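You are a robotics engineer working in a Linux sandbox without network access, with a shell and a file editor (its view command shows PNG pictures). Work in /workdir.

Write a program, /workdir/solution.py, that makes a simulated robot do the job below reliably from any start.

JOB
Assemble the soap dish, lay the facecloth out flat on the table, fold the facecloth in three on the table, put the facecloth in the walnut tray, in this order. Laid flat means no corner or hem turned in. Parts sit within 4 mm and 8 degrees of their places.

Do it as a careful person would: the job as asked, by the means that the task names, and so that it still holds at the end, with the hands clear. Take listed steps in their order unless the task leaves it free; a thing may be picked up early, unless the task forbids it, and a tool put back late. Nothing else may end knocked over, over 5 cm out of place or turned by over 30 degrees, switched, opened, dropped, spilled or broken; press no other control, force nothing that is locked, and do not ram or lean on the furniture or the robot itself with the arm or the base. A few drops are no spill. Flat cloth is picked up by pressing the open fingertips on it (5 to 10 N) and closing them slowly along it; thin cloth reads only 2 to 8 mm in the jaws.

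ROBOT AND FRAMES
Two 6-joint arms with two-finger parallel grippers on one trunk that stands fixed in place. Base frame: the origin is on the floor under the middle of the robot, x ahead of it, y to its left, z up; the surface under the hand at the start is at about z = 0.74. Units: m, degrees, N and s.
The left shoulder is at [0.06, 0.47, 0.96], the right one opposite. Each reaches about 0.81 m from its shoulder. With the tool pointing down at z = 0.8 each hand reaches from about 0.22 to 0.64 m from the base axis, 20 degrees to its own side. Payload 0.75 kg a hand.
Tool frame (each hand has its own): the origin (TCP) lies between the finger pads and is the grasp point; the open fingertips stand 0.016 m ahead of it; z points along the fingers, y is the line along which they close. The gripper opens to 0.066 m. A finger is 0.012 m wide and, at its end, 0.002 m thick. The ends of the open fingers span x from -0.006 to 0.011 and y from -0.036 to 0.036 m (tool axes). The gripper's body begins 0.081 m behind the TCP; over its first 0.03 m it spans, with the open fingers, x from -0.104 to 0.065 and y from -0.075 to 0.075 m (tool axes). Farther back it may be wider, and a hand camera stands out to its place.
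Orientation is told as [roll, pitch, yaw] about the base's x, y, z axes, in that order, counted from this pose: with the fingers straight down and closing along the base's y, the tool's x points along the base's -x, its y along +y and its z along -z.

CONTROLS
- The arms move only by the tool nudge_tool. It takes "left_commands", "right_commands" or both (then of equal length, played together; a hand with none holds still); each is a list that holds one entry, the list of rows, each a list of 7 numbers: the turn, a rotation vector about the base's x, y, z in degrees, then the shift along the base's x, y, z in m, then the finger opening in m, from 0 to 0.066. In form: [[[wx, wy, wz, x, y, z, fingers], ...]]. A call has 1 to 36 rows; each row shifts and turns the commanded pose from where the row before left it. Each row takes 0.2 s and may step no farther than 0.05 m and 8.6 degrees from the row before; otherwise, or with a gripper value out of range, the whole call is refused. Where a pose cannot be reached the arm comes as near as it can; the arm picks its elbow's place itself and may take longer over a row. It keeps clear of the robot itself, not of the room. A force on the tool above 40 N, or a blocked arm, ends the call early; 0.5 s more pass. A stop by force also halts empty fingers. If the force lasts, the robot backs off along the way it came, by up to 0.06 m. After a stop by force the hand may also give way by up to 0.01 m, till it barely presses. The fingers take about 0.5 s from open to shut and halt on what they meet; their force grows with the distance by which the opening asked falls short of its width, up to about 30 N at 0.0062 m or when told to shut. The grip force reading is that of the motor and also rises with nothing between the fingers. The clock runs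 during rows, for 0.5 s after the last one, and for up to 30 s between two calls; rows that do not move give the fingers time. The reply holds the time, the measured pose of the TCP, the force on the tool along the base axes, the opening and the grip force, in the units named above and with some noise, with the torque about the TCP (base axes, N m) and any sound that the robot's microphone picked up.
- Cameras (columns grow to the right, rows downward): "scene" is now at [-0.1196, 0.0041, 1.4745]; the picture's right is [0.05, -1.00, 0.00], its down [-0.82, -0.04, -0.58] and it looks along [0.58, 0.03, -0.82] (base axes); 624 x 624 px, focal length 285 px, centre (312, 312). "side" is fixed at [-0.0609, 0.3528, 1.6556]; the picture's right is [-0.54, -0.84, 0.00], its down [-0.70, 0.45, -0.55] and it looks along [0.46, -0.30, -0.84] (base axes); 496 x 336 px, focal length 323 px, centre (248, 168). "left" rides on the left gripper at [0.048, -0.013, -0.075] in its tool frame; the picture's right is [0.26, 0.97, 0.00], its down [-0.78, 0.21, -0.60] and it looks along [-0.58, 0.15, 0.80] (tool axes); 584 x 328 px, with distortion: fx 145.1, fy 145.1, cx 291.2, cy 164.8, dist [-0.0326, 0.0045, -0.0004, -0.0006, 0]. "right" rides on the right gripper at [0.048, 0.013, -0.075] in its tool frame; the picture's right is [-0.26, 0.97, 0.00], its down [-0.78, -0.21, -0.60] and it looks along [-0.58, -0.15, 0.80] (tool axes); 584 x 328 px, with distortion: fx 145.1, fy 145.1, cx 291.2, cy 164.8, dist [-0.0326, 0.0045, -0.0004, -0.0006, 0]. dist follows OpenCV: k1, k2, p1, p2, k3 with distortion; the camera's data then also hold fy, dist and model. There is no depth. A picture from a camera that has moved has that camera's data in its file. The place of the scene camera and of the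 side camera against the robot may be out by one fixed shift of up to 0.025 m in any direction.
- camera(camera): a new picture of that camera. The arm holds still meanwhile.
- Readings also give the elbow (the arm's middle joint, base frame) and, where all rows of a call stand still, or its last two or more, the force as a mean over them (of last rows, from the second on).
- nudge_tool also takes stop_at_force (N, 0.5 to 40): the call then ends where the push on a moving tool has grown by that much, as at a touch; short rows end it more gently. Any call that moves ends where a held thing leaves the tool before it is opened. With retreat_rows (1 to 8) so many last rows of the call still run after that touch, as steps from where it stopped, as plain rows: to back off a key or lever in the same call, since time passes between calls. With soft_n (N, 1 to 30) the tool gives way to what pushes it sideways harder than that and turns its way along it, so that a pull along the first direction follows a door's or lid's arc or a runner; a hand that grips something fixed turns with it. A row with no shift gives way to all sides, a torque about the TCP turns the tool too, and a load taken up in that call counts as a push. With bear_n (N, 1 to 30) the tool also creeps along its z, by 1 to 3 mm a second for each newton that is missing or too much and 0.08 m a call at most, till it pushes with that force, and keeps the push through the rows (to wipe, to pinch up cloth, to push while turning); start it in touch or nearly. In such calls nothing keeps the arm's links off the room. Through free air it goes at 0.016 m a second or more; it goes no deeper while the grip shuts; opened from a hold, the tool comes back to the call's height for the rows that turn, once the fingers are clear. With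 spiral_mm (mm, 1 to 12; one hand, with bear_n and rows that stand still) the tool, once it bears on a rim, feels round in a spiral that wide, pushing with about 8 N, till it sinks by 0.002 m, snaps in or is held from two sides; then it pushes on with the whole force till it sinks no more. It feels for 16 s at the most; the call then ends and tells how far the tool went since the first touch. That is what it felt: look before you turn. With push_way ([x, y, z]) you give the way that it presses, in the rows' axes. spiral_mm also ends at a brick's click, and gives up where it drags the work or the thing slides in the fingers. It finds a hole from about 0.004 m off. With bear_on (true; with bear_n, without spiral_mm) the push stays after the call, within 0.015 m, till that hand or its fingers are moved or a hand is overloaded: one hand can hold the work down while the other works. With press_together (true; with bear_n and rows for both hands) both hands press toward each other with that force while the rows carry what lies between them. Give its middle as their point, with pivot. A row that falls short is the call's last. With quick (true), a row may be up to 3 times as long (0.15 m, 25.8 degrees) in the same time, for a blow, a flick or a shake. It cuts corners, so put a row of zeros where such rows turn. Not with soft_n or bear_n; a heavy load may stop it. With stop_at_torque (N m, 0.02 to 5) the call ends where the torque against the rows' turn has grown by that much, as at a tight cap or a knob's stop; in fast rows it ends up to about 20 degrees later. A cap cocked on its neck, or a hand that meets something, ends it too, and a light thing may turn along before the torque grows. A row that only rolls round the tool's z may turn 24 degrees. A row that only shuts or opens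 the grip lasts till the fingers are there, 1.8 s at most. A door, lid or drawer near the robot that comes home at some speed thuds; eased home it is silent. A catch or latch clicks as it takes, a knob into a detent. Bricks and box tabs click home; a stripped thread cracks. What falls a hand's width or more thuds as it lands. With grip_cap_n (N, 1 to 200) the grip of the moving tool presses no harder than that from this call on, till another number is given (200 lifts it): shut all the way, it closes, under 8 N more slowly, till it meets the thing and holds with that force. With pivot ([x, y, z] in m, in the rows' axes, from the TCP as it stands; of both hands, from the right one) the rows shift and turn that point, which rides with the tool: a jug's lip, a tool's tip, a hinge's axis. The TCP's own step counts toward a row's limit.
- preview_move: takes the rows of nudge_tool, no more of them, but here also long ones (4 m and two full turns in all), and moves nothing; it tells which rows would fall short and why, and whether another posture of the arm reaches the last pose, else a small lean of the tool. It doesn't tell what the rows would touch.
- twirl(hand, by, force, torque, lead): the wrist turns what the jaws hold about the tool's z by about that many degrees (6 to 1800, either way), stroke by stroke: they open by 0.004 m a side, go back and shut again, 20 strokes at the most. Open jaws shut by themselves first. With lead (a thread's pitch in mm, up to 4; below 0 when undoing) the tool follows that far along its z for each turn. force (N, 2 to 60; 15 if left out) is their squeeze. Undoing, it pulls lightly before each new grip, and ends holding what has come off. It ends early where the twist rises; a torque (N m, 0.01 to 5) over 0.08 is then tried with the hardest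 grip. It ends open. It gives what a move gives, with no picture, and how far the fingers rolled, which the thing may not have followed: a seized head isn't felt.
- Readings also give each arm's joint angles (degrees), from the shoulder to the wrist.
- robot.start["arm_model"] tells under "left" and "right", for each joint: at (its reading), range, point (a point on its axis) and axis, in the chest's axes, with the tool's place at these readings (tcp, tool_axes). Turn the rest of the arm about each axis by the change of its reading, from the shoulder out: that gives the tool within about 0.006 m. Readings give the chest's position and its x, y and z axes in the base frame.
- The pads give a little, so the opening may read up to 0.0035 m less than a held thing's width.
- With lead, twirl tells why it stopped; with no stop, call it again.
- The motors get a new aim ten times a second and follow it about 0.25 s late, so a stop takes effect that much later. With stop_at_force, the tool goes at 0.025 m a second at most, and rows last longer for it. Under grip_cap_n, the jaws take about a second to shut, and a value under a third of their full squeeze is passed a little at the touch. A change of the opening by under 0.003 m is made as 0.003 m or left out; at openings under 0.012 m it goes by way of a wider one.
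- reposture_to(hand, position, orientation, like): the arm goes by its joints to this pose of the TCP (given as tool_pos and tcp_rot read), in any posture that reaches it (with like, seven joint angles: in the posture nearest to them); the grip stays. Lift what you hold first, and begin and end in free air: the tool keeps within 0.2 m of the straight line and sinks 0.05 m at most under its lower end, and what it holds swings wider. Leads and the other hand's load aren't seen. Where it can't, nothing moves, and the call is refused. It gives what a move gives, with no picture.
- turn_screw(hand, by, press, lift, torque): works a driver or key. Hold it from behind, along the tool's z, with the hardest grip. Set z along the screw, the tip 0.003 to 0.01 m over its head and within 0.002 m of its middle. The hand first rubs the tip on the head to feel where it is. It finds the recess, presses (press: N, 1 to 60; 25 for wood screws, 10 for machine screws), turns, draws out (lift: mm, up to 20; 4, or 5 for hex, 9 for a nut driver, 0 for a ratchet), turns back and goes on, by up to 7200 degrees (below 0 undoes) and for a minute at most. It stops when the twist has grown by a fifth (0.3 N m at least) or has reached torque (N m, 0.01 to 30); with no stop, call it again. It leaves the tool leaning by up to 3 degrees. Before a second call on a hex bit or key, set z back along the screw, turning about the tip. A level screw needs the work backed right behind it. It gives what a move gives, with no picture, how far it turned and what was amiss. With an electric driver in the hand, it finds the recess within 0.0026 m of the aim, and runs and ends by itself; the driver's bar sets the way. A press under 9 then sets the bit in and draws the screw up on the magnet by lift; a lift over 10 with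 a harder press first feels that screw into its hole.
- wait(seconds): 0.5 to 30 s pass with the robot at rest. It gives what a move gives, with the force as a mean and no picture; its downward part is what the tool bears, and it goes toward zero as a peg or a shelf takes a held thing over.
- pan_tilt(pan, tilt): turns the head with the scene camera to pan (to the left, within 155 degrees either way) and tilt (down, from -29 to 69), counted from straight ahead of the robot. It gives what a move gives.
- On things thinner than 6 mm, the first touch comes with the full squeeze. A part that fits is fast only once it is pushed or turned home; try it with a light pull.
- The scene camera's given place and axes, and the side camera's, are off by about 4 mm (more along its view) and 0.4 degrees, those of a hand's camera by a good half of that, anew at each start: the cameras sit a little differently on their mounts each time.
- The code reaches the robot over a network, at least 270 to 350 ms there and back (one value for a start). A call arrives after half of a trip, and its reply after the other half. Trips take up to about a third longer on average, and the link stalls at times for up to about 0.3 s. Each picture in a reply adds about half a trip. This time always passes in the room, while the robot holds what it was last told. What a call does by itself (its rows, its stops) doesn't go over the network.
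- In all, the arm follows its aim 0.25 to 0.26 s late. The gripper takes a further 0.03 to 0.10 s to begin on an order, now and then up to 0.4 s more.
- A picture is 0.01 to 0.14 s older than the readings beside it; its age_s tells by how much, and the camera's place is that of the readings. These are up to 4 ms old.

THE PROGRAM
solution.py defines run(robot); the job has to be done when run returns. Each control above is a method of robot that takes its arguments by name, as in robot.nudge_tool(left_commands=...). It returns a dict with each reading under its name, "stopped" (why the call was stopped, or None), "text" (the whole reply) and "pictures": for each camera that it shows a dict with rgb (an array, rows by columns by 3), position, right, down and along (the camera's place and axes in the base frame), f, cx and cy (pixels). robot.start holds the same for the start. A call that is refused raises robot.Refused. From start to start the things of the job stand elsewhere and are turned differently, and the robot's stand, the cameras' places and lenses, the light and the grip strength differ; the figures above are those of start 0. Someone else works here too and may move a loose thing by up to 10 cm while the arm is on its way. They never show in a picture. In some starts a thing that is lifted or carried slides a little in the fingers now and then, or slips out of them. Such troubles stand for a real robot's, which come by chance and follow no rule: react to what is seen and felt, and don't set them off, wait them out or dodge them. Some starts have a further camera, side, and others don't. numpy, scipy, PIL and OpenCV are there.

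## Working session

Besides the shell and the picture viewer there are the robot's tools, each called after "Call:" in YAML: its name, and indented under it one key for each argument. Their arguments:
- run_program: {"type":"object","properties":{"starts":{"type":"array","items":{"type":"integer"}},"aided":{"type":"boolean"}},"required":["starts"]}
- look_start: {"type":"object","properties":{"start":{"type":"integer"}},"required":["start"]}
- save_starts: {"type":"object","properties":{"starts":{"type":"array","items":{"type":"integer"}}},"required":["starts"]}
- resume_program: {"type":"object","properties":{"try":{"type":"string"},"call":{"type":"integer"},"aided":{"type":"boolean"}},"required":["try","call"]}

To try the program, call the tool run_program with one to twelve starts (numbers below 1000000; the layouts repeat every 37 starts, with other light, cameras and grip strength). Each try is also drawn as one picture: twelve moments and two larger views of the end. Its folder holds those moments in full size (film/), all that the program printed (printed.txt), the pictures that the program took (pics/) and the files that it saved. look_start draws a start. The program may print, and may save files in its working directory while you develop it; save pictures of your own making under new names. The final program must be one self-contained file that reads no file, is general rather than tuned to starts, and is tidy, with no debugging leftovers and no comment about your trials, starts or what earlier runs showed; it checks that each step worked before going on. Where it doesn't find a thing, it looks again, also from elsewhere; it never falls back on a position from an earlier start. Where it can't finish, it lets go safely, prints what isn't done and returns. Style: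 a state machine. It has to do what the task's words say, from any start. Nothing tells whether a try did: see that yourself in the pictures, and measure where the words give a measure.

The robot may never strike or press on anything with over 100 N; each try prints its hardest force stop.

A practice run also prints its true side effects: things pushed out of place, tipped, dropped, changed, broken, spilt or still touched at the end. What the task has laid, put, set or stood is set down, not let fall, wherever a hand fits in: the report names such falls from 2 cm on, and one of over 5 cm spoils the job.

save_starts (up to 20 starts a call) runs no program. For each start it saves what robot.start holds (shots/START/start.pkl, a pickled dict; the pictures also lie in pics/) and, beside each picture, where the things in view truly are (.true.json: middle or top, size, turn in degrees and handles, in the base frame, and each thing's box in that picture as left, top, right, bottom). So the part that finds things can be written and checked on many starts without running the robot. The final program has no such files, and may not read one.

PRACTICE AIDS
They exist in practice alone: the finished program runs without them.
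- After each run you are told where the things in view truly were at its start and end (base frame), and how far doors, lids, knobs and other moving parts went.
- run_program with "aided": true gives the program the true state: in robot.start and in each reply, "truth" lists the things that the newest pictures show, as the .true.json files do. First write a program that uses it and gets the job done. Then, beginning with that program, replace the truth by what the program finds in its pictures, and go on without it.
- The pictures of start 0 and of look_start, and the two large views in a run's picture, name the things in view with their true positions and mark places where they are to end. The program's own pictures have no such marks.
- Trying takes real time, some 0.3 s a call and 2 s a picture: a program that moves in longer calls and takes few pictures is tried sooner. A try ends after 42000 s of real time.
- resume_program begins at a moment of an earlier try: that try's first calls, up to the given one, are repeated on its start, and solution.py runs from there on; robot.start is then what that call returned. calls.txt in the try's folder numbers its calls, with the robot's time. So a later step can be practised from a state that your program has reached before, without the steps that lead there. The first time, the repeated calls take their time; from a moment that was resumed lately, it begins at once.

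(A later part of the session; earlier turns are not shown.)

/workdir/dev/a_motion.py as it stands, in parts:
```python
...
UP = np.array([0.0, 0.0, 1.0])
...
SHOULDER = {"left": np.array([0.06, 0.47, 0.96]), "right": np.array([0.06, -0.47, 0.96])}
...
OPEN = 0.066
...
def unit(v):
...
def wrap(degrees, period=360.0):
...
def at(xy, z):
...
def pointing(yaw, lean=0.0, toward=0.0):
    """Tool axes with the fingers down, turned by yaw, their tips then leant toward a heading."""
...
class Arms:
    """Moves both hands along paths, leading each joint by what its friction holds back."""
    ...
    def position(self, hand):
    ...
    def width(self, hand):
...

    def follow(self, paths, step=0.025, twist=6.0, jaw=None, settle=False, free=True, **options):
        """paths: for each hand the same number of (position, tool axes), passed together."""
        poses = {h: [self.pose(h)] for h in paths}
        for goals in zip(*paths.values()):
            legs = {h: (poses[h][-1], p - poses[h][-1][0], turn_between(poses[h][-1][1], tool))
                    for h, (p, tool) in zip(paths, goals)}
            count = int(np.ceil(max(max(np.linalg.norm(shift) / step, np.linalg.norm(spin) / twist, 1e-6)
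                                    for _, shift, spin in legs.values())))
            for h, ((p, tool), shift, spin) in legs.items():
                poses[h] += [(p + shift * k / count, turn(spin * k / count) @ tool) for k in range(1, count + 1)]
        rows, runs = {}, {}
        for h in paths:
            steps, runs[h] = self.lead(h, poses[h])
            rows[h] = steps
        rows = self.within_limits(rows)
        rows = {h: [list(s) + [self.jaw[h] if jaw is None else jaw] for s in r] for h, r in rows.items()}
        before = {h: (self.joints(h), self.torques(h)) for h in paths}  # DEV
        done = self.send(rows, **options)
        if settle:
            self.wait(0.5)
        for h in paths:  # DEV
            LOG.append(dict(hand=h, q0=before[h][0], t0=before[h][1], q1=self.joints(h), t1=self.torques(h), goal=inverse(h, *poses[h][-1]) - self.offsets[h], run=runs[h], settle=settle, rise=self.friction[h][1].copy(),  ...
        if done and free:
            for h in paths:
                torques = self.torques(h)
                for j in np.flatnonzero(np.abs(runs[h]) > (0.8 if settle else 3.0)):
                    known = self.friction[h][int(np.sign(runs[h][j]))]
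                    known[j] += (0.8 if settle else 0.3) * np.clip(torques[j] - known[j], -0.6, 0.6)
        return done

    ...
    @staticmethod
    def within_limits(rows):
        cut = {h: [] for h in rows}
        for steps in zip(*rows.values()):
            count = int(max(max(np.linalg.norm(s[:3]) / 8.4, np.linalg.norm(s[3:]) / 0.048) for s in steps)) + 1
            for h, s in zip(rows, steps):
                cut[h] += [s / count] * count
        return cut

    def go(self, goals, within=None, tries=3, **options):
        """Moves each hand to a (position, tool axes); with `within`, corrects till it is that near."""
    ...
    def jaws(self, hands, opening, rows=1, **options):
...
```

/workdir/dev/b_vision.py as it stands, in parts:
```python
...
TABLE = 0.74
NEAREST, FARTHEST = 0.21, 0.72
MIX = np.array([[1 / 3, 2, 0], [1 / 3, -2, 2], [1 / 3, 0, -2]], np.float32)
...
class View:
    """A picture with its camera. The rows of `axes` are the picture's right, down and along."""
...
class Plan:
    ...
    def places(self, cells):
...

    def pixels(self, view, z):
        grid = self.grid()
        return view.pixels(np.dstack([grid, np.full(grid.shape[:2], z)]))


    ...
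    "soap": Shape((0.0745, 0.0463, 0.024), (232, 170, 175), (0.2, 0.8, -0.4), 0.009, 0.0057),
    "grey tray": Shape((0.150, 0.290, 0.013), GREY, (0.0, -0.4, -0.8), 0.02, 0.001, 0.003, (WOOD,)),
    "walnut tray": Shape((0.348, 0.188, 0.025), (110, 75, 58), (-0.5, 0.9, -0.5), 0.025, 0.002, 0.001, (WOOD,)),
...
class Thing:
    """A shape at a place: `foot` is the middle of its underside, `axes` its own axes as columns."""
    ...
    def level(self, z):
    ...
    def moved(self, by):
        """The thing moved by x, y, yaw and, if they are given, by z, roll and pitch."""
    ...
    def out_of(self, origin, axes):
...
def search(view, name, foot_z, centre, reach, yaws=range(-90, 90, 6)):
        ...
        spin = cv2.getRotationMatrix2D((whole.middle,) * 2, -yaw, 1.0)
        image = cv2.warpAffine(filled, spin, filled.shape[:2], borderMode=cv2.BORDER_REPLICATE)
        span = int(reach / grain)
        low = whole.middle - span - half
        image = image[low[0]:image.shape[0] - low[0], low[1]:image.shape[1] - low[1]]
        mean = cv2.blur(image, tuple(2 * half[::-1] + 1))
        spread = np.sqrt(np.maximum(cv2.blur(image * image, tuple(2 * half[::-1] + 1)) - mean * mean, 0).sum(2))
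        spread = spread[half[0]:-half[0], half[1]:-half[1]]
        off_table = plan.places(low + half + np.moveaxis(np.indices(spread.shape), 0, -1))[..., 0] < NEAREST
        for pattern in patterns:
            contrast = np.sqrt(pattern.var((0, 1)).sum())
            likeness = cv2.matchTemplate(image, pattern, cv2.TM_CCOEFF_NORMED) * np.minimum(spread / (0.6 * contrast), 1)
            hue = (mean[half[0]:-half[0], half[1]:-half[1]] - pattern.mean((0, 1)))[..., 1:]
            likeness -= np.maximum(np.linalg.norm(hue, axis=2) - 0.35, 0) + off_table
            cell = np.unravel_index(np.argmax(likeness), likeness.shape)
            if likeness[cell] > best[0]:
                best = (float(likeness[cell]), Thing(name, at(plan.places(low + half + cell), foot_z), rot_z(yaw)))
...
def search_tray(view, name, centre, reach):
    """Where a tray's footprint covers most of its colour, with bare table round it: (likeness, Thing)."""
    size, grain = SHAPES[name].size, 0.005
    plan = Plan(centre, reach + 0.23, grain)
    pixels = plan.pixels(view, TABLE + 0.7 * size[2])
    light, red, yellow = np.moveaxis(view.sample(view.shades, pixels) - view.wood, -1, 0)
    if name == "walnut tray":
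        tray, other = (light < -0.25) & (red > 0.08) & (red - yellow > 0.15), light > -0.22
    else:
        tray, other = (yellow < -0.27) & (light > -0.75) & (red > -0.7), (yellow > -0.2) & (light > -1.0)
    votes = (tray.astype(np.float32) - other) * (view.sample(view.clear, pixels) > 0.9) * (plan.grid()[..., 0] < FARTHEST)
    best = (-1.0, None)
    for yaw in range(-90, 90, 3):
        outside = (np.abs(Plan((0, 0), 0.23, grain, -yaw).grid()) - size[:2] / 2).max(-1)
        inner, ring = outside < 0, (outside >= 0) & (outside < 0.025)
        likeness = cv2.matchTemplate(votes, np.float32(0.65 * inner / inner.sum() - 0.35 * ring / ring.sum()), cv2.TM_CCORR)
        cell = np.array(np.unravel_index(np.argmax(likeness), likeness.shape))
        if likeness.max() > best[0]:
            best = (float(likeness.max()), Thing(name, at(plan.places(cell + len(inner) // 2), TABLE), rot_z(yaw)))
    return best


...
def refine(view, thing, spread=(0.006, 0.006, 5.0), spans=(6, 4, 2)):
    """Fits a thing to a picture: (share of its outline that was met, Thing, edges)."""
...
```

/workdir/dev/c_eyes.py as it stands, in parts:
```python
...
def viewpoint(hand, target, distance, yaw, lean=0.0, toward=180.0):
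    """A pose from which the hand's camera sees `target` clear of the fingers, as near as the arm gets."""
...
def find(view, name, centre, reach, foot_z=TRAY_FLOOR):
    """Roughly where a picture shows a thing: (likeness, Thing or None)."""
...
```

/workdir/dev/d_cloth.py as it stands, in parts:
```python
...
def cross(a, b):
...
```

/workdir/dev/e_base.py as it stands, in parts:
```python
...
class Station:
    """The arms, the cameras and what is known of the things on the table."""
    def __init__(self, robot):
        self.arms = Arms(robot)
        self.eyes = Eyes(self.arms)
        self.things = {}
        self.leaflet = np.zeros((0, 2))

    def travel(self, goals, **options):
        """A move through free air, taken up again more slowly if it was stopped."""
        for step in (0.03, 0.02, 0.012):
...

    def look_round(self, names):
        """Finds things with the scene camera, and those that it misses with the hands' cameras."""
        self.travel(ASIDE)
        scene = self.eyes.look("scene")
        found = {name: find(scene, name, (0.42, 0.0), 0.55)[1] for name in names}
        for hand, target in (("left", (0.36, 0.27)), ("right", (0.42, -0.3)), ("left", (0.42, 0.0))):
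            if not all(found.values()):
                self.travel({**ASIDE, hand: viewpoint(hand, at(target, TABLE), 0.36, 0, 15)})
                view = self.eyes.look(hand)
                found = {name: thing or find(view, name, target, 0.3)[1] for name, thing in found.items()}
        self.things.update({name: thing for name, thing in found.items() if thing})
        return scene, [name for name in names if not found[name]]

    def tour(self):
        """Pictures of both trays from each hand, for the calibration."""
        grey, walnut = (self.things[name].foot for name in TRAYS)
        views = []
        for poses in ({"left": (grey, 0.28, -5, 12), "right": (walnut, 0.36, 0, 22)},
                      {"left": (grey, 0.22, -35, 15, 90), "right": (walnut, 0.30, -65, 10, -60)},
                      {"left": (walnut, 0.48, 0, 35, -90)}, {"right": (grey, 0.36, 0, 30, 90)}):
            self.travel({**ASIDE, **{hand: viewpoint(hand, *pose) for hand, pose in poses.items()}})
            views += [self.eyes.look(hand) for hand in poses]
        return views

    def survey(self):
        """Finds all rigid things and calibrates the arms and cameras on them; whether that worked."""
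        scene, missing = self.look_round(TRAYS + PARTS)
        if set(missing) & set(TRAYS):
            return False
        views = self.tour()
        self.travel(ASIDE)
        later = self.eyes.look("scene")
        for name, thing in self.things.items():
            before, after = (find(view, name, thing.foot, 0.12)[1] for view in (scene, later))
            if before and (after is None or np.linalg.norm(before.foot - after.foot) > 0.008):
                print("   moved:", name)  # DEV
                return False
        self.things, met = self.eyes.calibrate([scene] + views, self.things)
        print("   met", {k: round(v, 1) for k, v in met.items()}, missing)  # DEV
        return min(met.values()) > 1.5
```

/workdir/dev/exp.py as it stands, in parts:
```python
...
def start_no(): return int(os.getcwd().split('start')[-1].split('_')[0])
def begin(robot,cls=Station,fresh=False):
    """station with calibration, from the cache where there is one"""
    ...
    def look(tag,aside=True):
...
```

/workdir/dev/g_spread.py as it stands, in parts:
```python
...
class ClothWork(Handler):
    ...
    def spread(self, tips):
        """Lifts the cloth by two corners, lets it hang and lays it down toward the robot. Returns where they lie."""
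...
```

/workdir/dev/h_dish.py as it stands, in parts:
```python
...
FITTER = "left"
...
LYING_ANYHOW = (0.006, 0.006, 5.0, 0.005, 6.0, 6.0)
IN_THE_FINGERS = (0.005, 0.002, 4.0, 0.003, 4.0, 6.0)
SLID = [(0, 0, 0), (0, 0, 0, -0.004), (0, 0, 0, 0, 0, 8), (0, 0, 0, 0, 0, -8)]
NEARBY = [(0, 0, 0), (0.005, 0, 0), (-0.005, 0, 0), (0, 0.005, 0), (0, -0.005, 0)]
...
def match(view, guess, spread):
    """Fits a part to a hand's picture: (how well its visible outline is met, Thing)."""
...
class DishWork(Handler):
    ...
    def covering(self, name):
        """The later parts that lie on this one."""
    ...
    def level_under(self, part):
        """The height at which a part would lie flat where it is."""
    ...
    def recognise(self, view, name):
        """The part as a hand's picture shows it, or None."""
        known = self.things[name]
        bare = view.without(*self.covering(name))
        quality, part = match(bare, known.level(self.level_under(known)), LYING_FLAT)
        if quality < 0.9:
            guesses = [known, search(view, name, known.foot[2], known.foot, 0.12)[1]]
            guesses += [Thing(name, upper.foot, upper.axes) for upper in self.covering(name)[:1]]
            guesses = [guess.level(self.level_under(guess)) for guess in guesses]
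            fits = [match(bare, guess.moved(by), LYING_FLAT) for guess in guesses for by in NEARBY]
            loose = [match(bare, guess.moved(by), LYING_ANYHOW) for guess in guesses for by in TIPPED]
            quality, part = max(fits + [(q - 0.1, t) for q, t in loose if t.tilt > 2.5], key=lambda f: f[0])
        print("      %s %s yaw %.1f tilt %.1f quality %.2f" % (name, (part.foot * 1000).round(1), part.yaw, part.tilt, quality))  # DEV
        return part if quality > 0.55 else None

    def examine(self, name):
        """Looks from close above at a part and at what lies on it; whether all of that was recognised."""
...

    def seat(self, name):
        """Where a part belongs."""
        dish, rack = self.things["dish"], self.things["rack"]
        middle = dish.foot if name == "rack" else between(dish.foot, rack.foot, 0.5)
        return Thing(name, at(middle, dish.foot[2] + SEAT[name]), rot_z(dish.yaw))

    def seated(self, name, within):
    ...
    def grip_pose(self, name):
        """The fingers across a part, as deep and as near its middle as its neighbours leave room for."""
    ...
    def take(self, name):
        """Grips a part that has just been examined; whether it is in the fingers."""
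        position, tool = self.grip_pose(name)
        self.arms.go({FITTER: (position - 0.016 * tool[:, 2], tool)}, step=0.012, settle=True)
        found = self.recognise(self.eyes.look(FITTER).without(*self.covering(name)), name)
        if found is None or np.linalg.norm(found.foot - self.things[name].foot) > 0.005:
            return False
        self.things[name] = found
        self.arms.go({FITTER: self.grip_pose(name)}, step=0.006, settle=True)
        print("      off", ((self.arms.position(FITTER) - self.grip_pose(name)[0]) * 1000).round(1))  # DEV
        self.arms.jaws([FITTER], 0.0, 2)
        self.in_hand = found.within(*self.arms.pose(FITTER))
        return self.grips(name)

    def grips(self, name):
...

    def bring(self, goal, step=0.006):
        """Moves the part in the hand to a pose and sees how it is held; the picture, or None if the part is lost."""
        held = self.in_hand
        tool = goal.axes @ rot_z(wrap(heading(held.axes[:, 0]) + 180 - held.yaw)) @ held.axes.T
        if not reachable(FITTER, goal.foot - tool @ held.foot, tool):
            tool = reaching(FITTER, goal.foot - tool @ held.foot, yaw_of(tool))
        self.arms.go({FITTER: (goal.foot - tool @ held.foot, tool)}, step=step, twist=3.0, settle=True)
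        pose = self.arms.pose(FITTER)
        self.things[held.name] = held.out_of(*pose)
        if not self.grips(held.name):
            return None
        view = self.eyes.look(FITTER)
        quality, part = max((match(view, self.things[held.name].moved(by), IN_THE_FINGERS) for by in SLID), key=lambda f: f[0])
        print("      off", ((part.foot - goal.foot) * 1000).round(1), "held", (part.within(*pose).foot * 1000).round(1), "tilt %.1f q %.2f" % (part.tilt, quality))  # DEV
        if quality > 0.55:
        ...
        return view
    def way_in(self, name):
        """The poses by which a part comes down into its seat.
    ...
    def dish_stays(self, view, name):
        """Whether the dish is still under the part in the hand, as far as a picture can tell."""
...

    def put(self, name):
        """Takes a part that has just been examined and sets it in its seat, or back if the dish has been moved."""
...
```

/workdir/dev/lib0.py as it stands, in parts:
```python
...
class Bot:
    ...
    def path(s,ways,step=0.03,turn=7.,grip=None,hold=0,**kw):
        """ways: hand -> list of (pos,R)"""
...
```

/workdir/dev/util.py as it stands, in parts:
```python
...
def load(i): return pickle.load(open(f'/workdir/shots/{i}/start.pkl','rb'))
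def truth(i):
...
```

```bash
cd /workdir; python3 - <<'E'
import sys; sys.path.insert(0,'dev')
from exp import *
np.set_printoptions(precision=2,suppress=True,linewidth=220,sign=' ',floatmode='fixed')
for j in (0,1,2,3,4,5):
  rows=[]
  for r in ('027_start6','027_start11'):
    L=[e for e in pickle.load(open(f'runs/{r}/log.pkl','rb')) if e['hand']=='left']
    for a,e in zip(L,L[1:]):
        if not(e['settle'] and a['settle']) or abs(e['run'][j])<0.3 or abs(a['run'][j])<0.3 or np.abs(e['t0']-a['t1']).max()>1e-9: continue
        y=wrap(e['q1']-e['goal'])[j]+JOINT_GIVE[j]*((e['rise'] if e['run'][j]>0 else e['fall'])[j]-e['t0'][j])
        rows.append((np.sign(a['run'][j]),np.sign(e['run'][j]),y,e['t1'][j]-e['t0'][j],abs(e['run'][j]),wrap(e['q1']-e['goal'])[j],abs(a['run'][j])))
  R=np.array(rows); same=R[:,0]==R[:,1]
  print(j,'same: dq-dcmd',R[same,2]*R[same,1],'\n     dtorque',R[same,3]*R[same,1],'\n     run    ',R[same,4],'\n     prev   ',R[same,6],'\n     err    ',R[same,5]*R[same,1])
  print('  rev: dq-dcmd',R[~same,2]*R[~same,1],'\n     dtorque',R[~same,3]*R[~same,1],'\n     run    ',R[~same,4],'\n     prev   ',R[~same,6],'\n     err    ',R[~same,5]*R[~same,1])
E
```

```text
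0 same: dq-dcmd [ 0.58 -0.54  0.19  0.17 -0.20  0.02 -0.03  0.07] 
     dtorque [-0.52 -0.04  0.25 -0.43  1.07 -0.24  0.03 -0.11] 
     run     [ 19.47   0.59   0.37   0.46   0.37   1.52  33.94   0.51] 
     prev    [  0.32   0.39   0.59   1.24   0.46  15.61   0.40   0.52] 
     err     [ 0.83 -0.44  0.28  0.17 -0.38  0.04 -0.02  0.10]
  rev: dq-dcmd [-0.45 -0.61 -0.49 -0.28 -0.71 -0.28 -0.46 -0.22 -0.38 -0.36] 
     dtorque [-0.81 -1.25 -0.68 -0.53 -0.33 -0.79 -0.29 -1.07 -1.24 -0.55] 
     run     [ 10.50   3.35   0.73  20.17   0.39   1.24  15.61   0.39   4.22   0.52] 
     prev    [ 105.87    0.43   19.47   19.85   20.17   20.88   91.59   21.27    0.55   33.99] 
     err     [-0.28 -0.24 -0.03  0.10 -0.47  0.04 -0.27  0.09 -0.02 -0.10]
1 same: dq-dcmd [-0.29  0.10  0.04  0.08  1.05  0.05  0.02 -0.10 -0.06 -0.24 -0.11 -0.08  0.08  0.26 -0.17  0.31 -0.16  0.05] 
     dtorque [ 0.56 -0.48  0.21  0.75  1.30 -0.01 -0.19  0.12 -0.31  0.04 -0.45 -0.38  0.24  1.04 -0.26 -0.59 -0.23 -1.31] 
     run     [  2.71   0.51   1.03   1.01  19.38   3.52   6.13   3.25   0.60   2.53   0.48   1.29   1.00  12.81   4.11   0.71   0.61   0.68] 
     prev    [  4.04  14.36   0.51   1.03   1.17   6.96   5.22   6.13   0.82   7.38   3.68   0.48   1.29   1.15   7.48  13.75   0.71   0.61] 
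     err     [-0.44  0.09 -0.19  0.06  1.01  0.05  0.01 -0.12 -0.08 -0.27  0.03 -0.14  0.03  0.21 -0.14  0.51 -0.23 -0.12]
  rev: dq-dcmd [-2.14 -2.03 -1.97 -1.76 -1.90 -1.88 -2.02 -1.24 -2.19 -2.46 -1.07 -1.37 -1.50 -1.68 -1.80 -1.37] 
     dtorque [-3.88 -4.72 -5.19 -3.20 -3.42 -4.05 -4.20 -4.09 -4.11 -4.88 -3.49 -3.81 -3.48 -2.67 -2.93 -2.98] 
     run     [ 10.25   4.04  14.36   3.80   6.96  25.56   5.22  20.85   0.82   0.44   2.37   7.38   3.68   2.70   7.48  13.75] 
     prev    [ 53.47  10.25   5.01   1.01  19.38  23.24  25.56   7.49  20.85   0.60  36.34   2.37   5.88   1.00  12.81   9.25] 
     err     [-0.42 -0.26  0.29  0.21 -0.37 -0.03 -0.20  0.94 -0.40 -0.34  0.59  0.19  0.43  0.11 -0.35  0.38]
2 same: dq-dcmd [ 0.08 -0.01 -0.47  0.23 -0.18  0.42  0.35 -0.16  0.02  0.03 -0.16] 
     dtorque [-0.04  0.25 -0.35 -0.17 -0.71  0.02  0.04  0.05 -0.10  0.34 -0.47] 
     run     [  0.71  24.91  32.18   1.04   5.00   1.20  35.75   0.57   6.08   1.43  20.58] 
     prev    [ 17.43   0.72   0.72  32.18  29.53   5.00   0.97   1.41   0.76  19.98   1.11] 
     err     [ 0.08 -0.14 -0.12  0.27 -0.17  0.34  0.33 -0.12 -0.27  0.02 -0.17]
  rev: dq-dcmd [-1.25 -0.94 -1.54 -0.61 -0.42 -0.57 -0.42 -1.10 -0.95] 
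     dtorque [-3.48 -4.15 -3.07 -3.56 -2.50 -2.30 -2.16 -3.11 -2.71] 
     run     [ 17.43   9.55  29.53   1.41   2.85   2.59   0.60   7.55  19.98] 
     prev    [ 36.43   1.57  30.45  35.75  13.34   2.85   2.59   1.41   0.31] 
     err     [ 0.11  0.52 -0.32  0.91  0.68  0.41  0.49  0.10  0.02]
3 same: dq-dcmd [ 0.18  1.18  0.19 -0.42 -0.15 -0.26  0.63  0.36  0.09 -0.41  0.14] 
     dtorque [ 0.04 -0.12 -0.00  0.01 -0.02  0.04 -0.00 -0.14  0.08  0.08  0.00] 
     run     [  6.91   0.47   1.24   1.15   1.80   0.56  10.68   8.18   0.48   1.18   1.29] 
     prev    [ 0.45  0.31  3.29  1.24  0.51  1.80  0.35  0.41  0.74  0.52  1.18] 
     err     [ 0.05  1.42  0.19 -0.42 -0.06 -0.26  0.68  0.66 -0.02 -0.42  0.17]
  rev: dq-dcmd [ 0.01 -0.45 -0.41 -0.14  0.62 -0.32 -0.22 -0.25  0.19 -0.62 -0.21] 
     dtorque [ 0.04 -0.17 -0.19 -0.02 -0.03 -0.18 -0.19 -0.06 -0.06 -0.10  0.05] 
     run     [ 1.13  0.45  1.42  3.29  0.51  0.65  0.43  0.41  0.32  0.74  0.42] 
     prev    [  1.19   0.54   0.47   5.00   0.78  10.68   0.65   0.43   1.18   0.32   1.29] 
     err     [ 0.05 -0.15 -0.05 -0.10  0.79  0.10  0.23  0.20  0.74 -0.49  0.15]
4 same: dq-dcmd [-0.00 -0.05  0.03  0.30 -0.12 -0.10  0.99  0.49 -0.07  0.69 -0.24  0.20  0.25 -0.14  0.22 -0.07 -0.02 -0.36 -0.33  0.17] 
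     dtorque [-0.01 -0.01 -0.03  0.03 -0.19 -0.02  0.03  0.02 -0.01  0.06 -0.04  0.04  0.15 -0.04 -0.11 -0.01 -0.02 -0.01 -0.03  0.08] 
     run     [  5.42   2.60  19.74   0.81   7.72   3.34   0.35   7.09   2.81  18.16   1.94   0.69   0.81   1.20   2.75   6.34   1.13   8.96   4.33   7.27] 
     prev    [  7.66   5.42   5.73   1.08  13.43   7.72   8.09  10.92   7.09   8.46   2.75   1.94  44.54   0.81   1.20   6.63   1.54   6.88   8.96  10.36] 
     err     [ 0.00 -0.05  0.03  0.30 -0.07 -0.14  0.98  0.48 -0.07  0.68 -0.23  0.19  0.26 -0.10  0.22 -0.09 -0.03 -0.35 -0.33  0.15]
  rev: dq-dcmd [-0.96 -0.79 -0.10 -0.22 -1.67 -1.03 -0.18 -0.38 -0.41 -0.58 -1.14 -0.73] 
     dtorque [-0.64 -0.68 -0.58 -0.57 -0.40 -0.65 -0.61 -0.64 -0.56 -0.57 -0.62 -0.64] 
     run     [  7.66   1.08   0.93  13.95  13.43  10.92   2.75   1.54   0.65  13.03   6.88   0.85] 
     prev    [  2.11  19.74   0.81   0.93   0.79   0.35  18.16   6.34   1.13   0.65   1.93   7.27] 
     err     [-0.06  0.15  0.80  0.60 -0.87 -0.16  0.71  0.46  0.51  0.20 -0.25  0.19]
5 same: dq-dcmd [-0.30  0.32  1.43  0.27  0.55  0.72  0.22 -0.75  0.30  1.06  0.15  0.89  0.29] 
     dtorque [-0.09  0.07 -0.00 -0.05 -0.12  0.07  0.01 -0.02  0.00  0.02  0.03 -0.08 -0.02] 
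     run     [  0.64   0.80  63.26   1.40  11.24   1.02   1.24   1.09   2.45  33.52  34.53   0.38   1.91] 
     prev    [ 16.36   0.64   0.94   0.93  64.17  11.24   2.32   1.24  21.45   0.47   0.61  34.53   0.74] 
     err     [-0.25  0.16  1.43  0.28  0.55  0.66  0.25 -0.74  0.35  1.23 -0.16  0.84  0.41]
  rev: dq-dcmd [-0.24 -0.87  0.51 -0.23 -0.51  0.02 -0.06 -0.20 -0.48 -1.17 -0.47] 
     dtorque [-0.08  0.07 -0.00  0.01  0.01  0.00  0.12  0.04 -0.07 -0.07  0.08] 
     run     [ 11.09   0.93  64.17   0.55   2.32  21.45   1.08  10.30   0.98   0.74   0.96] 
     prev    [ 78.56  63.26  63.63   1.02  80.46  73.91  33.52   0.55   0.38  34.08   1.91] 
     err     [-0.01 -1.03  0.49 -0.11 -0.35  0.25 -0.27 -0.34 -0.26 -0.88 -0.33]
```

```bash
cd /workdir; cp solution.py dev/x_dish.py; python3 - <<'E'
s=open('dev/a_motion.py').read()
s=s.replace("def follow(self, paths, step=0.025, twist=6.0, jaw=None, settle=False, free=True, **options):","def follow(self, paths, step=0.025, twist=6.0, jaw=None, settle=False, free=True, ease=1, **options):")
s=s.replace("rows = self.within_limits(rows)","rows = self.within_limits(rows, ease)")
s=s.replace("def within_limits(rows):","def within_limits(rows, ease):")
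s=s.replace("for s in steps)) + 1","for s in steps)) + ease")
open('dev/a_motion.py','w').write(s)
E
cat > solution.py <<'E'
import sys; sys.path.insert(0,'/workdir/dev')
from exp import *
def run(robot):
    A=Arms(robot); H='left'; rng=np.random.default_rng(start_no())
    A.go(ASIDE); res={}
    for k in range(24):
        goal=np.array([rng.uniform(.27,.32),rng.uniform(.08,.25),0.86]); tool=pointing(rng.uniform(-7,7))
        out=at(unit((goal-SHOULDER[H])[:2]),0); tan=np.cross(out,UP)
        ease,dr,dt=[(1,0,0),(4,0,0),(4,-0.5,0.5),(4,0.4,0.5)][k%4]
        A.go({H:(goal+[0,0.18,0.018],tool)}); errs=[]
        for up in (0.018,0.012,0.006,0):
            p=goal+up*(UP-dr*out-dt*tan)
            A.go({H:(p,tool)},step=0.015 if up>0.015 else 0.01,settle=True,ease=1 if up>0.015 else ease); errs.append((A.position(H)-p)*1000)
        res.setdefault((ease,dr,dt),[]).append(errs)
    for k,v in res.items():
        v=np.array(v); print(k,'xy',np.sqrt((v[...,:2]**2).sum(-1).mean(0)).round(1),'z',np.sqrt((v[...,2]**2).mean(0)).round(1),'last',np.linalg.norm(v[:,-1,:2],axis=1).round(1))
E
```

```text
(no output)
```

Call:
run_program:
  starts: [6,1]
  aided: true

```text
start 6: the program ran to its end; ended at 371 s after 217 calls; force stops 0; side effects: none; picture: runs/028_start6/film.png
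truly, at the start (base frame, m): china soap dish middle [0.294, 0.104, 0.755], turned -7.0 degrees; bamboo soap rack middle [0.307, 0.203, 0.756], turned -7.0 degrees; pink rose soap middle [0.296, 0.29, 0.758], turned 129.0 degrees; facecloth middle [0.548, 0.168, 0.758], its own corners [[0.664, 0.18, 0.746], [0.544, 0.222, 0.743], [0.546, 0.239, 0.763], [0.504, 0.015, 0.743]], 34% lying open; table top [0.588, -0.229, 0.74], turned 90.0 degrees; walnut tray top [0.411, -0.438, 0.746], turned 76.0 degrees; grey soap tray middle [0.305, 0.192, 0.746], turned -97.0 degrees; walnut tray middle [0.411, -0.438, 0.753], turned -104.0 degrees
truly, at the end (base frame, m): china soap dish middle [0.294, 0.104, 0.755], turned -7.0 degrees; bamboo soap rack middle [0.307, 0.203, 0.756], turned -7.0 degrees; pink rose soap middle [0.296, 0.29, 0.758], turned 129.0 degrees; facecloth middle [0.548, 0.168, 0.758], its own corners [[0.664, 0.18, 0.746], [0.544, 0.222, 0.743], [0.546, 0.239, 0.763], [0.504, 0.015, 0.743]], 34% lying open; table top [0.588, -0.229, 0.74], turned 90.0 degrees; walnut tray top [0.411, -0.438, 0.746], turned 76.0 degrees; grey soap tray middle [0.305, 0.192, 0.746], turned -97.0 degrees; walnut tray middle [0.411, -0.438, 0.753], turned -104.0 degrees
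(1, 0, 0) xy [3.3 2.1 1.3 1.5] z [2.7 3.3 1.4 1.7] last [0.6 2.2 0.5 0.9 1.6 2.1]
(4, 0, 0) xy [3.3 1.7 1.4 1.4] z [1.4 2.  1.5 1.4] last [0.8 1.  0.3 1.  1.7 2.4]
(4, -0.5, 0.5) xy [2.7 1.9 1.  1.1] z [1.4 3.9 0.9 1.1] last [0.6 0.8 0.8 1.8 0.9 1.1]
(4, 0.4, 0.5) xy [3.5 2.1 1.8 2.2] z [1.1 0.7 1.8 1.2] last [4.  1.6 1.8 2.1 1.2 1.2]

start 1: the program ran to its end; ended at 400 s after 217 calls; force stops 0; side effects: none; picture: runs/028_start1/film.png
truly, at the start (base frame, m): china soap dish middle [0.271, 0.165, 0.755], turned 0.0 degrees; bamboo soap rack middle [0.271, 0.265, 0.756], turned 0.0 degrees; pink rose soap middle [0.27, 0.353, 0.758], turned 0.0 degrees; facecloth middle [0.524, 0.217, 0.757], its own corners [[0.64, 0.216, 0.746], [0.529, 0.264, 0.743], [0.527, 0.277, 0.759], [0.442, 0.08, 0.743]], 35% lying open; table top [0.588, -0.178, 0.74], turned 90.0 degrees; walnut tray top [0.386, -0.408, 0.746], turned 92.0 degrees; grey soap tray middle [0.271, 0.253, 0.746], turned -90.0 degrees
truly, at the end (base frame, m): china soap dish middle [0.271, 0.165, 0.755], turned 0.0 degrees; bamboo soap rack middle [0.271, 0.265, 0.756], turned 0.0 degrees; pink rose soap middle [0.27, 0.353, 0.758], turned 0.0 degrees; facecloth middle [0.524, 0.217, 0.757], its own corners [[0.64, 0.216, 0.746], [0.529, 0.264, 0.743], [0.527, 0.277, 0.759], [0.442, 0.08, 0.743]], 35% lying open; table top [0.588, -0.178, 0.74], turned 90.0 degrees; walnut tray top [0.386, -0.408, 0.746], turned 92.0 degrees; grey soap tray middle [0.271, 0.253, 0.746], turned -90.0 degrees; walnut tray middle [0.386, -0.408, 0.753], turned -88.0 degrees
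(1, 0, 0) xy [3.  2.4 1.8 1.3] z [2.5 1.8 1.4 1.5] last [0.9 1.  1.6 0.8 1.  2. ]
(4, 0, 0) xy [3.2 2.7 2.5 1. ] z [2.6 2.4 1.8 2.8] last [0.6 1.2 1.4 0.4 1.3 0.3]
(4, -0.5, 0.5) xy [3.2 1.7 1.7 1.3] z [2.2 3.  1.4 1.3] last [0.9 1.7 0.8 0.9 1.3 2. ]
(4, 0.4, 0.5) xy [3.1 3.2 1.9 2.7] z [2.5 0.6 1.7 1.8] last [1.3 2.7 0.2 1.3 1.6 5.5]
```

```bash
cd /workdir; ls runs/027_start6/film; python3 dev/t_things.py 027_start6 '01[0-5]*' 3 raw
```

```text
00_0s.png
01_10s.png
02_17s.png
03_28s.png
04_40s.png
05_51s.png
06_57s.png
07_70s.png
08_81s.png
09_96s.png
10_101s.png
11_112s.png
6
```

View /workdir/view/s.png

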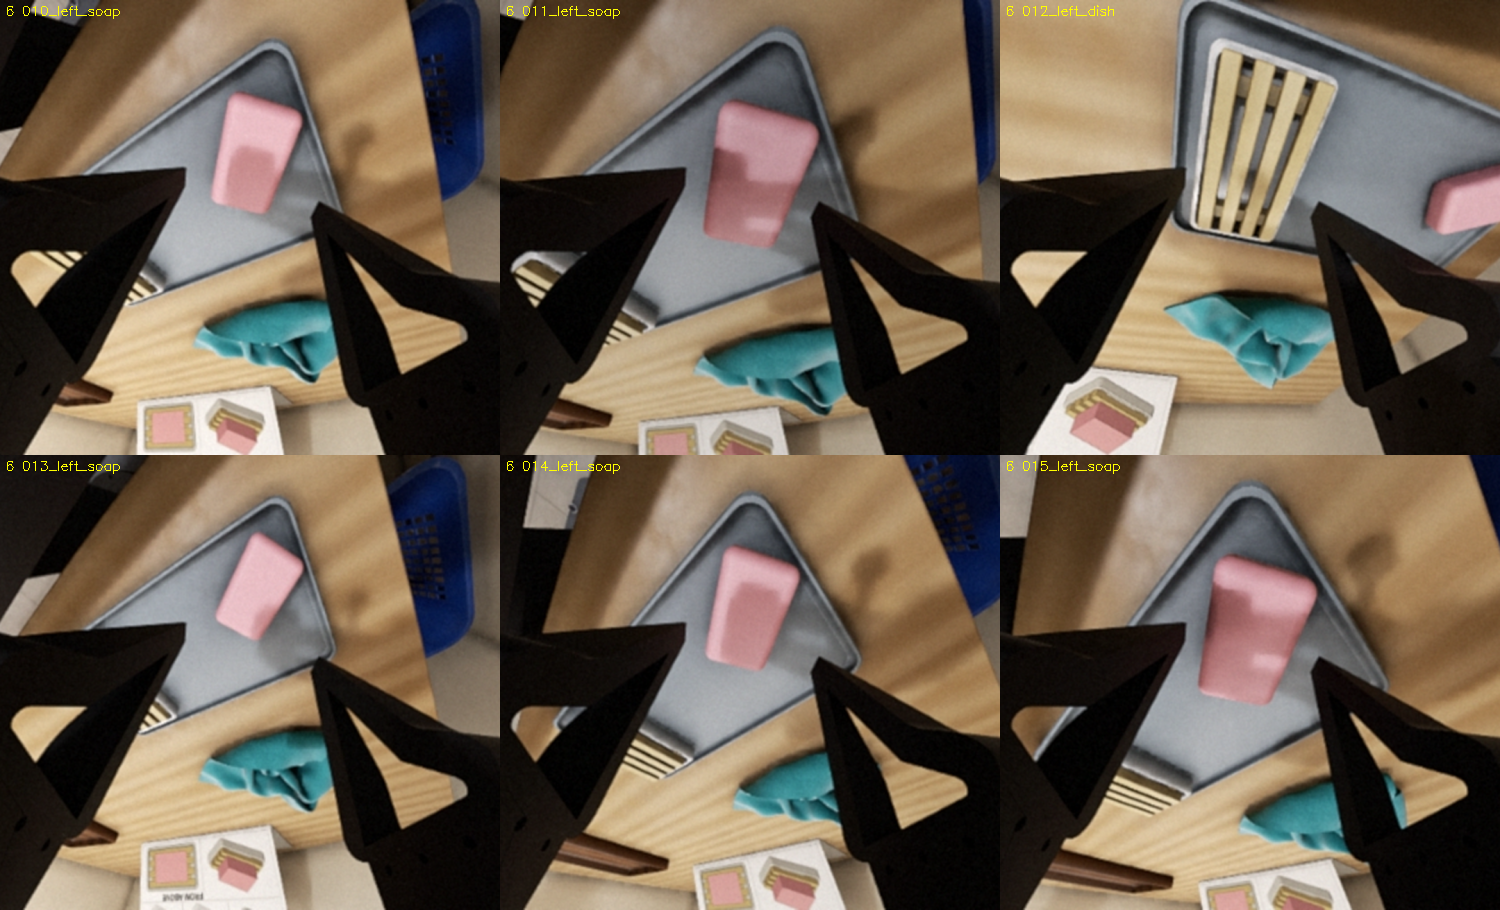

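```bash
cd /workdir; grep -n -i "stop\|force" runs/026_start18/calls.txt | head; python3 - <<'E'
import sys; sys.path.insert(0,'dev')
import pickle,glob,cv2,numpy as np
fs=sorted(glob.glob('runs/026_start18/p*.pkl'))[:12]
ims=[]
for f in fs:
    p=pickle.load(open(f,'rb')); im=p['rgb']
    if p['cam']=='scene': im=im[150:380,130:540]
    im=cv2.resize(im,(500,280),interpolation=cv2.INTER_CUBIC); cv2.putText(im,f[-16:],(5,15),0,0.45,(255,255,0),1); ims.append(im)
cv2.imwrite('view/a.png',np.vstack([np.hstack(ims[i:i+3]) for i in (0,3,6,9)])[:,:,::-1]); print('ok')
E
```

```text
ok
```

View /workdir/view/a.png

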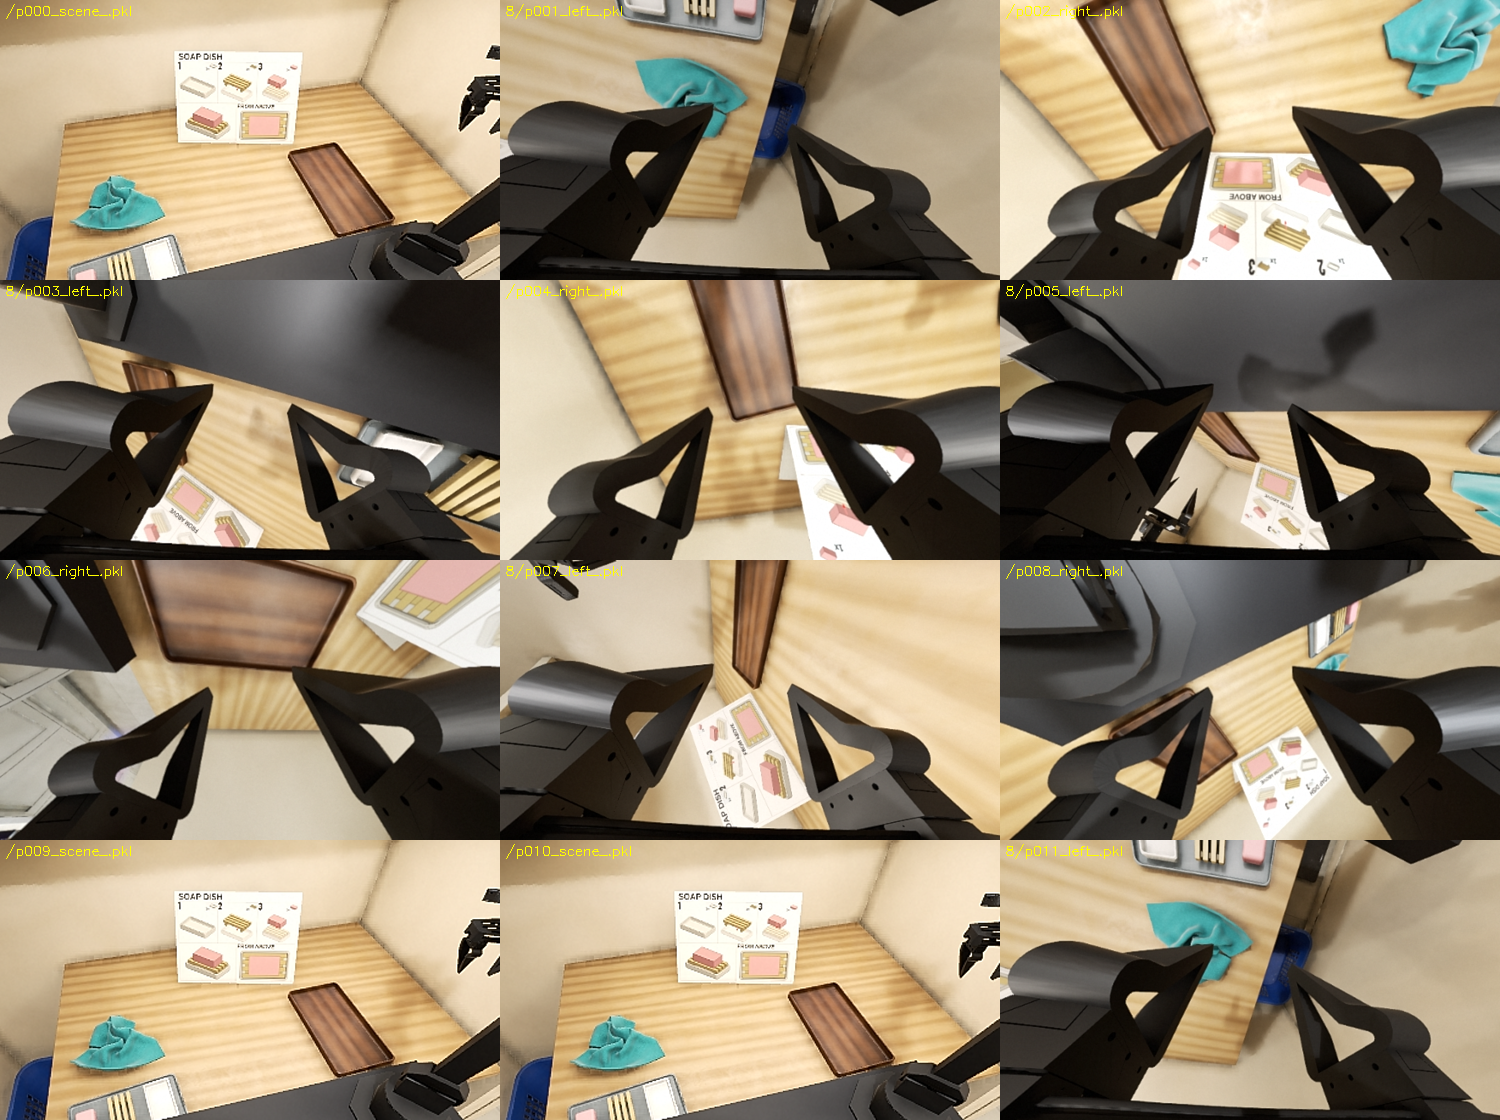

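```bash
cd /workdir; python3 - <<'E'
s=open('dev/b_vision.py').read()
s=s.replace('''NEAREST, FARTHEST = 0.21, 0.72''','''FARTHEST = 0.72
MIDDLE, DEPTH = 0.4, 0.19       # things are looked for this near to this x, between the robot's deck and the leaflet''')
s=s.replace('''off_table = plan.places(low + half + np.moveaxis(np.indices(spread.shape), 0, -1))[..., 0] < NEAREST''','''off_table = plan.beyond(low + half, spread.shape)''')
s=s.replace('''    def pixels(self, view, z):
        grid''','''    def beyond(self, first, shape):
        """Which cells of a block lie where no thing is looked for."""
        return np.abs(self.places(first + np.moveaxis(np.indices(shape), 0, -1))[..., 0] - MIDDLE) > DEPTH

    def pixels(self, view, z):
        grid''')
s=s.replace('''        cell = np.array(np.unravel_index(np.argmax(likeness), likeness.shape))
        if likeness.max()''','''        likeness -= plan.beyond(len(inner) // 2, likeness.shape)
        cell = np.array(np.unravel_index(np.argmax(likeness), likeness.shape))
        if likeness.max()''')
open('dev/b_vision.py','w').write(s)
s=open('dev/e_base.py').read()
i=s.index('    def look_round'); j=s.index('    def tour')
s=s[:i]+'''    def find_things(self, view):
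        """Adds the things that a picture shows and that aren't known yet."""
        for name in ("soap", "dish", "rack") + TRAYS:
            near = [t.foot for t in self.things.values() if "walnut tray" not in (name, t.name)]
            if name not in self.things:
                thing = find(view, name, *((near[0], 0.28) if near else ((MIDDLE, 0.0), 0.65)))[1]
                if thing:
                    self.things[name] = thing

    def look_round(self):
        """Finds things with the scene camera, and those that it misses with the hands' cameras."""
        self.travel(ASIDE, jaw=OPEN)
        scene = self.eyes.look("scene")
        self.find_things(scene)
        for hand, target in (("left", (0.28, 0.24)), ("right", (0.36, -0.36)), ("left", (0.3, 0.05))):
            if len(self.things) < len(PARTS + TRAYS):
                self.travel({**ASIDE, hand: viewpoint(hand, at(target, TABLE), 0.3, 0, 15)})
                self.find_things(self.eyes.look(hand))
        return scene

'''+s[j:]
s=s.replace('''        scene, missing = self.look_round(TRAYS + PARTS)
        if set(missing) & set(TRAYS):
            return False
''','''        self.things = {}
        scene = self.look_round()
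        if len(self.things) < len(PARTS + TRAYS):
            return False
''').replace(", missing)  # DEV",")  # DEV")
open('dev/e_base.py','w').write(s)
E
cat > dev/t_find.py <<'E'
import sys,glob; sys.path.insert(0,'/workdir/dev')
from exp import *
from util import truth
N={'dish':'china soap dish','rack':'bamboo soap rack','soap':'pink rose soap','grey tray':'grey soap tray','walnut tray':'walnut tray'}
def rep(tag,v,T):
    s=Station.__new__(Station); s.things={}; s.find_things(v); out=[]
    for n,m in N.items():
        if m not in T: continue
        c=np.array(T[m].get('centre',T[m].get('top')))
        e=np.linalg.norm((s.things[n].foot-c)[:2]) if n in s.things else None
        if e is None or e>0.04: out.append((n,e and round(e,2)))
    print(tag,out)
for i in range(int(sys.argv[1]),40,2): rep(i,View(load(i)['pictures']['scene']),truth(i))
if sys.argv[1]=='0':
    p=pickle.load(open('runs/026_start18/p000_scene_.pkl','rb')); rep('18 aside',View(p),truth(18))
E
(python3 dev/t_find.py 0 > /tmp/a0 & python3 dev/t_find.py 1 > /tmp/a1; wait); cat /tmp/a0 /tmp/a1 | grep -v '\[\]'; cat /tmp/a0 /tmp/a1 | wc -l
```

```text
18 [('rack', None)]
18 aside [('rack', None)]
11 [('rack', None)]
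41
```

```bash
cd /workdir; python3 - <<'E'
s=open('dev/h_dish.py').read()
s=s.replace('''IN_THE_FINGERS = (0.005, 0.002, 4.0, 0.003, 4.0, 6.0)
SLID = [(0, 0, 0), (0, 0, 0, -0.004), (0, 0, 0, 0, 0, 8), (0, 0, 0, 0, 0, -8)]''','''AS_GRIPPED = (0.004, 0.002, 2.0, 0.002, 0.1, 0.1)
SLID = [(0, 0, 0), (0, 0, 0, -0.005), (0, 0, 0, 0, 0, 10), (0, 0, 0, 0, 0, -10), (0.008, 0, 0), (-0.008, 0, 0)]''')
s=s.replace("fits + [(q - 0.1, t) for q, t in loose if t.tilt > 2.5]","fits + [(q - 0.1, t) for q, t in loose]")
s=s.replace('''    def seat(self, name):''','''    def locate(self, name):
        """Examines a part, and looks for it from farther off if it isn't where it was; whether it was found."""
        pile = [self.things[name]] + self.covering(name)
        for camera, pose in ((FITTER, viewpoint(FITTER, pile[0].foot, 0.28, 0, 12)), ("scene", ASIDE[FITTER])):
            if self.examine(name):
                return True
            self.travel({FITTER: pose})
            view = self.eyes.look(camera)
            self.track(view, "grey tray")
            for count in range(len(pile), 0, -1):
                top = pile[count - 1]
                likeness, found = find(view, top.name, top.foot, 0.2, self.level_under(top))
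                print("      looked for", top.name, camera, round(likeness, 2), found and found.foot)  # DEV
                if found and (count == len(pile) or likeness > 0.6):
                    self.things.update({p.name: Thing(p.name, at(found.foot, p.foot[2]), found.axes) for p in pile[:count]})
        return self.examine(name)

    def seat(self, name):''')
s=s.replace('''        self.arms.go({FITTER: (goal.foot - tool @ held.foot, tool)}, step=step, twist=3.0, settle=True)
        pose = self.arms.pose(FITTER)
        self.things[held.name] = held.out_of(*pose)
        if not self.grips(held.name):
            return None
        view = self.eyes.look(FITTER)
        quality, part = max((match(view, self.things[held.name].moved(by), IN_THE_FINGERS) for by in SLID), key=lambda f: f[0])
''','''        self.arms.go({FITTER: (goal.foot - tool @ held.foot, tool)}, step=step, twist=3.0, ease=ease, settle=True)
        pose = self.arms.pose(FITTER)
        part = self.things[held.name] = held.out_of(*pose)
        if not self.grips(held.name):
            print("      lost:", self.arms.reply["stopped"], self.arms.width(FITTER))  # DEV
            self.things[held.name] = part.level(self.level_under(part))
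            return None
        view = self.eyes.look(FITTER)
        slid = [match(view, part.moved(by), LYING_ANYHOW) for by in SLID]
        quality, part = max([match(view, part, AS_GRIPPED)] + [(q - 0.08, t) for q, t in slid], key=lambda f: f[0])
''')
s=s.replace("def bring(self, goal, step=0.006):","def bring(self, goal, step=0.01, ease=3):")
i=s.index('    def put(')
s=s[:i]+'''    def lower(self, name):
        """Brings the part in the hand down into its seat, anew if it ends beside it; False if the dish has gone."""
        for attempt in range(3):
            for stage, goal in enumerate(self.way_in(name)):
                view = self.bring(goal) if stage else self.bring(goal, 0.015, 1)
                if view is None:
                    return True
                if stage == 1 and not self.dish_stays(view, name):
                    return False
            off = (self.things[name].foot - goal.foot) @ goal.axes
            if np.linalg.norm(off[:2] * [1, name == "soap"]) < 0.0017 + 0.0004 * attempt:
                break
        return True

    def put(self, name):
        """Takes a part that has just been examined and sets it in its seat, or back if the dish has been moved."""
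        if self.take(name):
            origin = self.things[name]
            lifted = Thing(name, at(origin.foot, self.way_in(name)[0].foot[2]), origin.axes)
            if self.bring(lifted, 0.012, 1) and not self.lower(name):
                all(self.bring(goal, 0.012, 1) for goal in (self.way_in(name)[0], lifted, origin.moved([0, 0, 0, 0.002])))
        self.arms.jaws([FITTER], OPEN, 3)
        position, tool = self.arms.pose(FITTER)
        self.arms.go({FITTER: (position + 0.035 * UP, tool)}, step=0.012)
'''
s=s.replace("self.arms.go({FITTER: self.grip_pose(name)}, step=0.006, settle=True)","self.arms.go({FITTER: self.grip_pose(name)}, step=0.008, ease=2, settle=True)")
open('dev/h_dish.py','w').write(s)
s=open('dev/e_base.py').read()
s=s.replace('''    def tour(self):''','''    def track(self, view, name):
        """Follows a tray that has been moved; whether it has."""
        known = self.things[name]
        found = find(view, name, known.foot, 0.14)[1]
        if found:
            share, found, _ = refine(view, found, (0.01, 0.01, 4.0), (8, 6, 4, 2))
            shift = max(np.linalg.norm(found.foot - known.foot), 0.003 * abs(wrap(found.yaw - known.yaw, 180)))
            if shift > 0.008 and share > refine(view, known, (0.002, 0.002, 0.5), (3, 2))[0] + 0.1:
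                print("   moved:", name, known.foot, found.foot)  # DEV
                self.things[name] = found
                return True
        return False

    def tour(self):''')
open('dev/e_base.py','w').write(s)
E
rm cal/18.pkl
cat > solution.py <<'E'
import sys; sys.path.insert(0,'/workdir/dev')
from exp import *
NAMES=dict(dish='china soap dish',rack='bamboo soap rack',soap='pink rose soap')
def run(robot):
    d,s=begin(robot,DishWork); A=s.arms; H='left'
    def rel():
        T={n:d.truth[NAMES[n]] for n in PARTS}
        return ' | '.join('%s true %s %s %s seen %s'%(n,(np.subtract(T[n]['centre'],T['dish']['centre'])*1000).round(),wrap(T[n]['yaw']-T['dish']['yaw'],180),T[n]['tilt'],((s.things[n].foot-s.things['dish'].foot)*1000).round(1)) for n in ('rack','soap'))
    s.travel(ASIDE); log=[]
    for i in range(6):
        d.tag='dish'; ok=s.locate('dish')
        todo=[n for n,w in (('rack',0.0028),('soap',0.0022)) if not s.seated(n,w)]
        log.append('%s %s %s %s'%(ok,todo,A.reply['t'],rel())); print(log[-1])
        if not todo or not ok: break
        d.tag=todo[0]
        if s.locate(todo[0]): s.put(todo[0])
    print('\n'*3000,*log[1:],sep='\n')
E
```

```text
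(no output)
```

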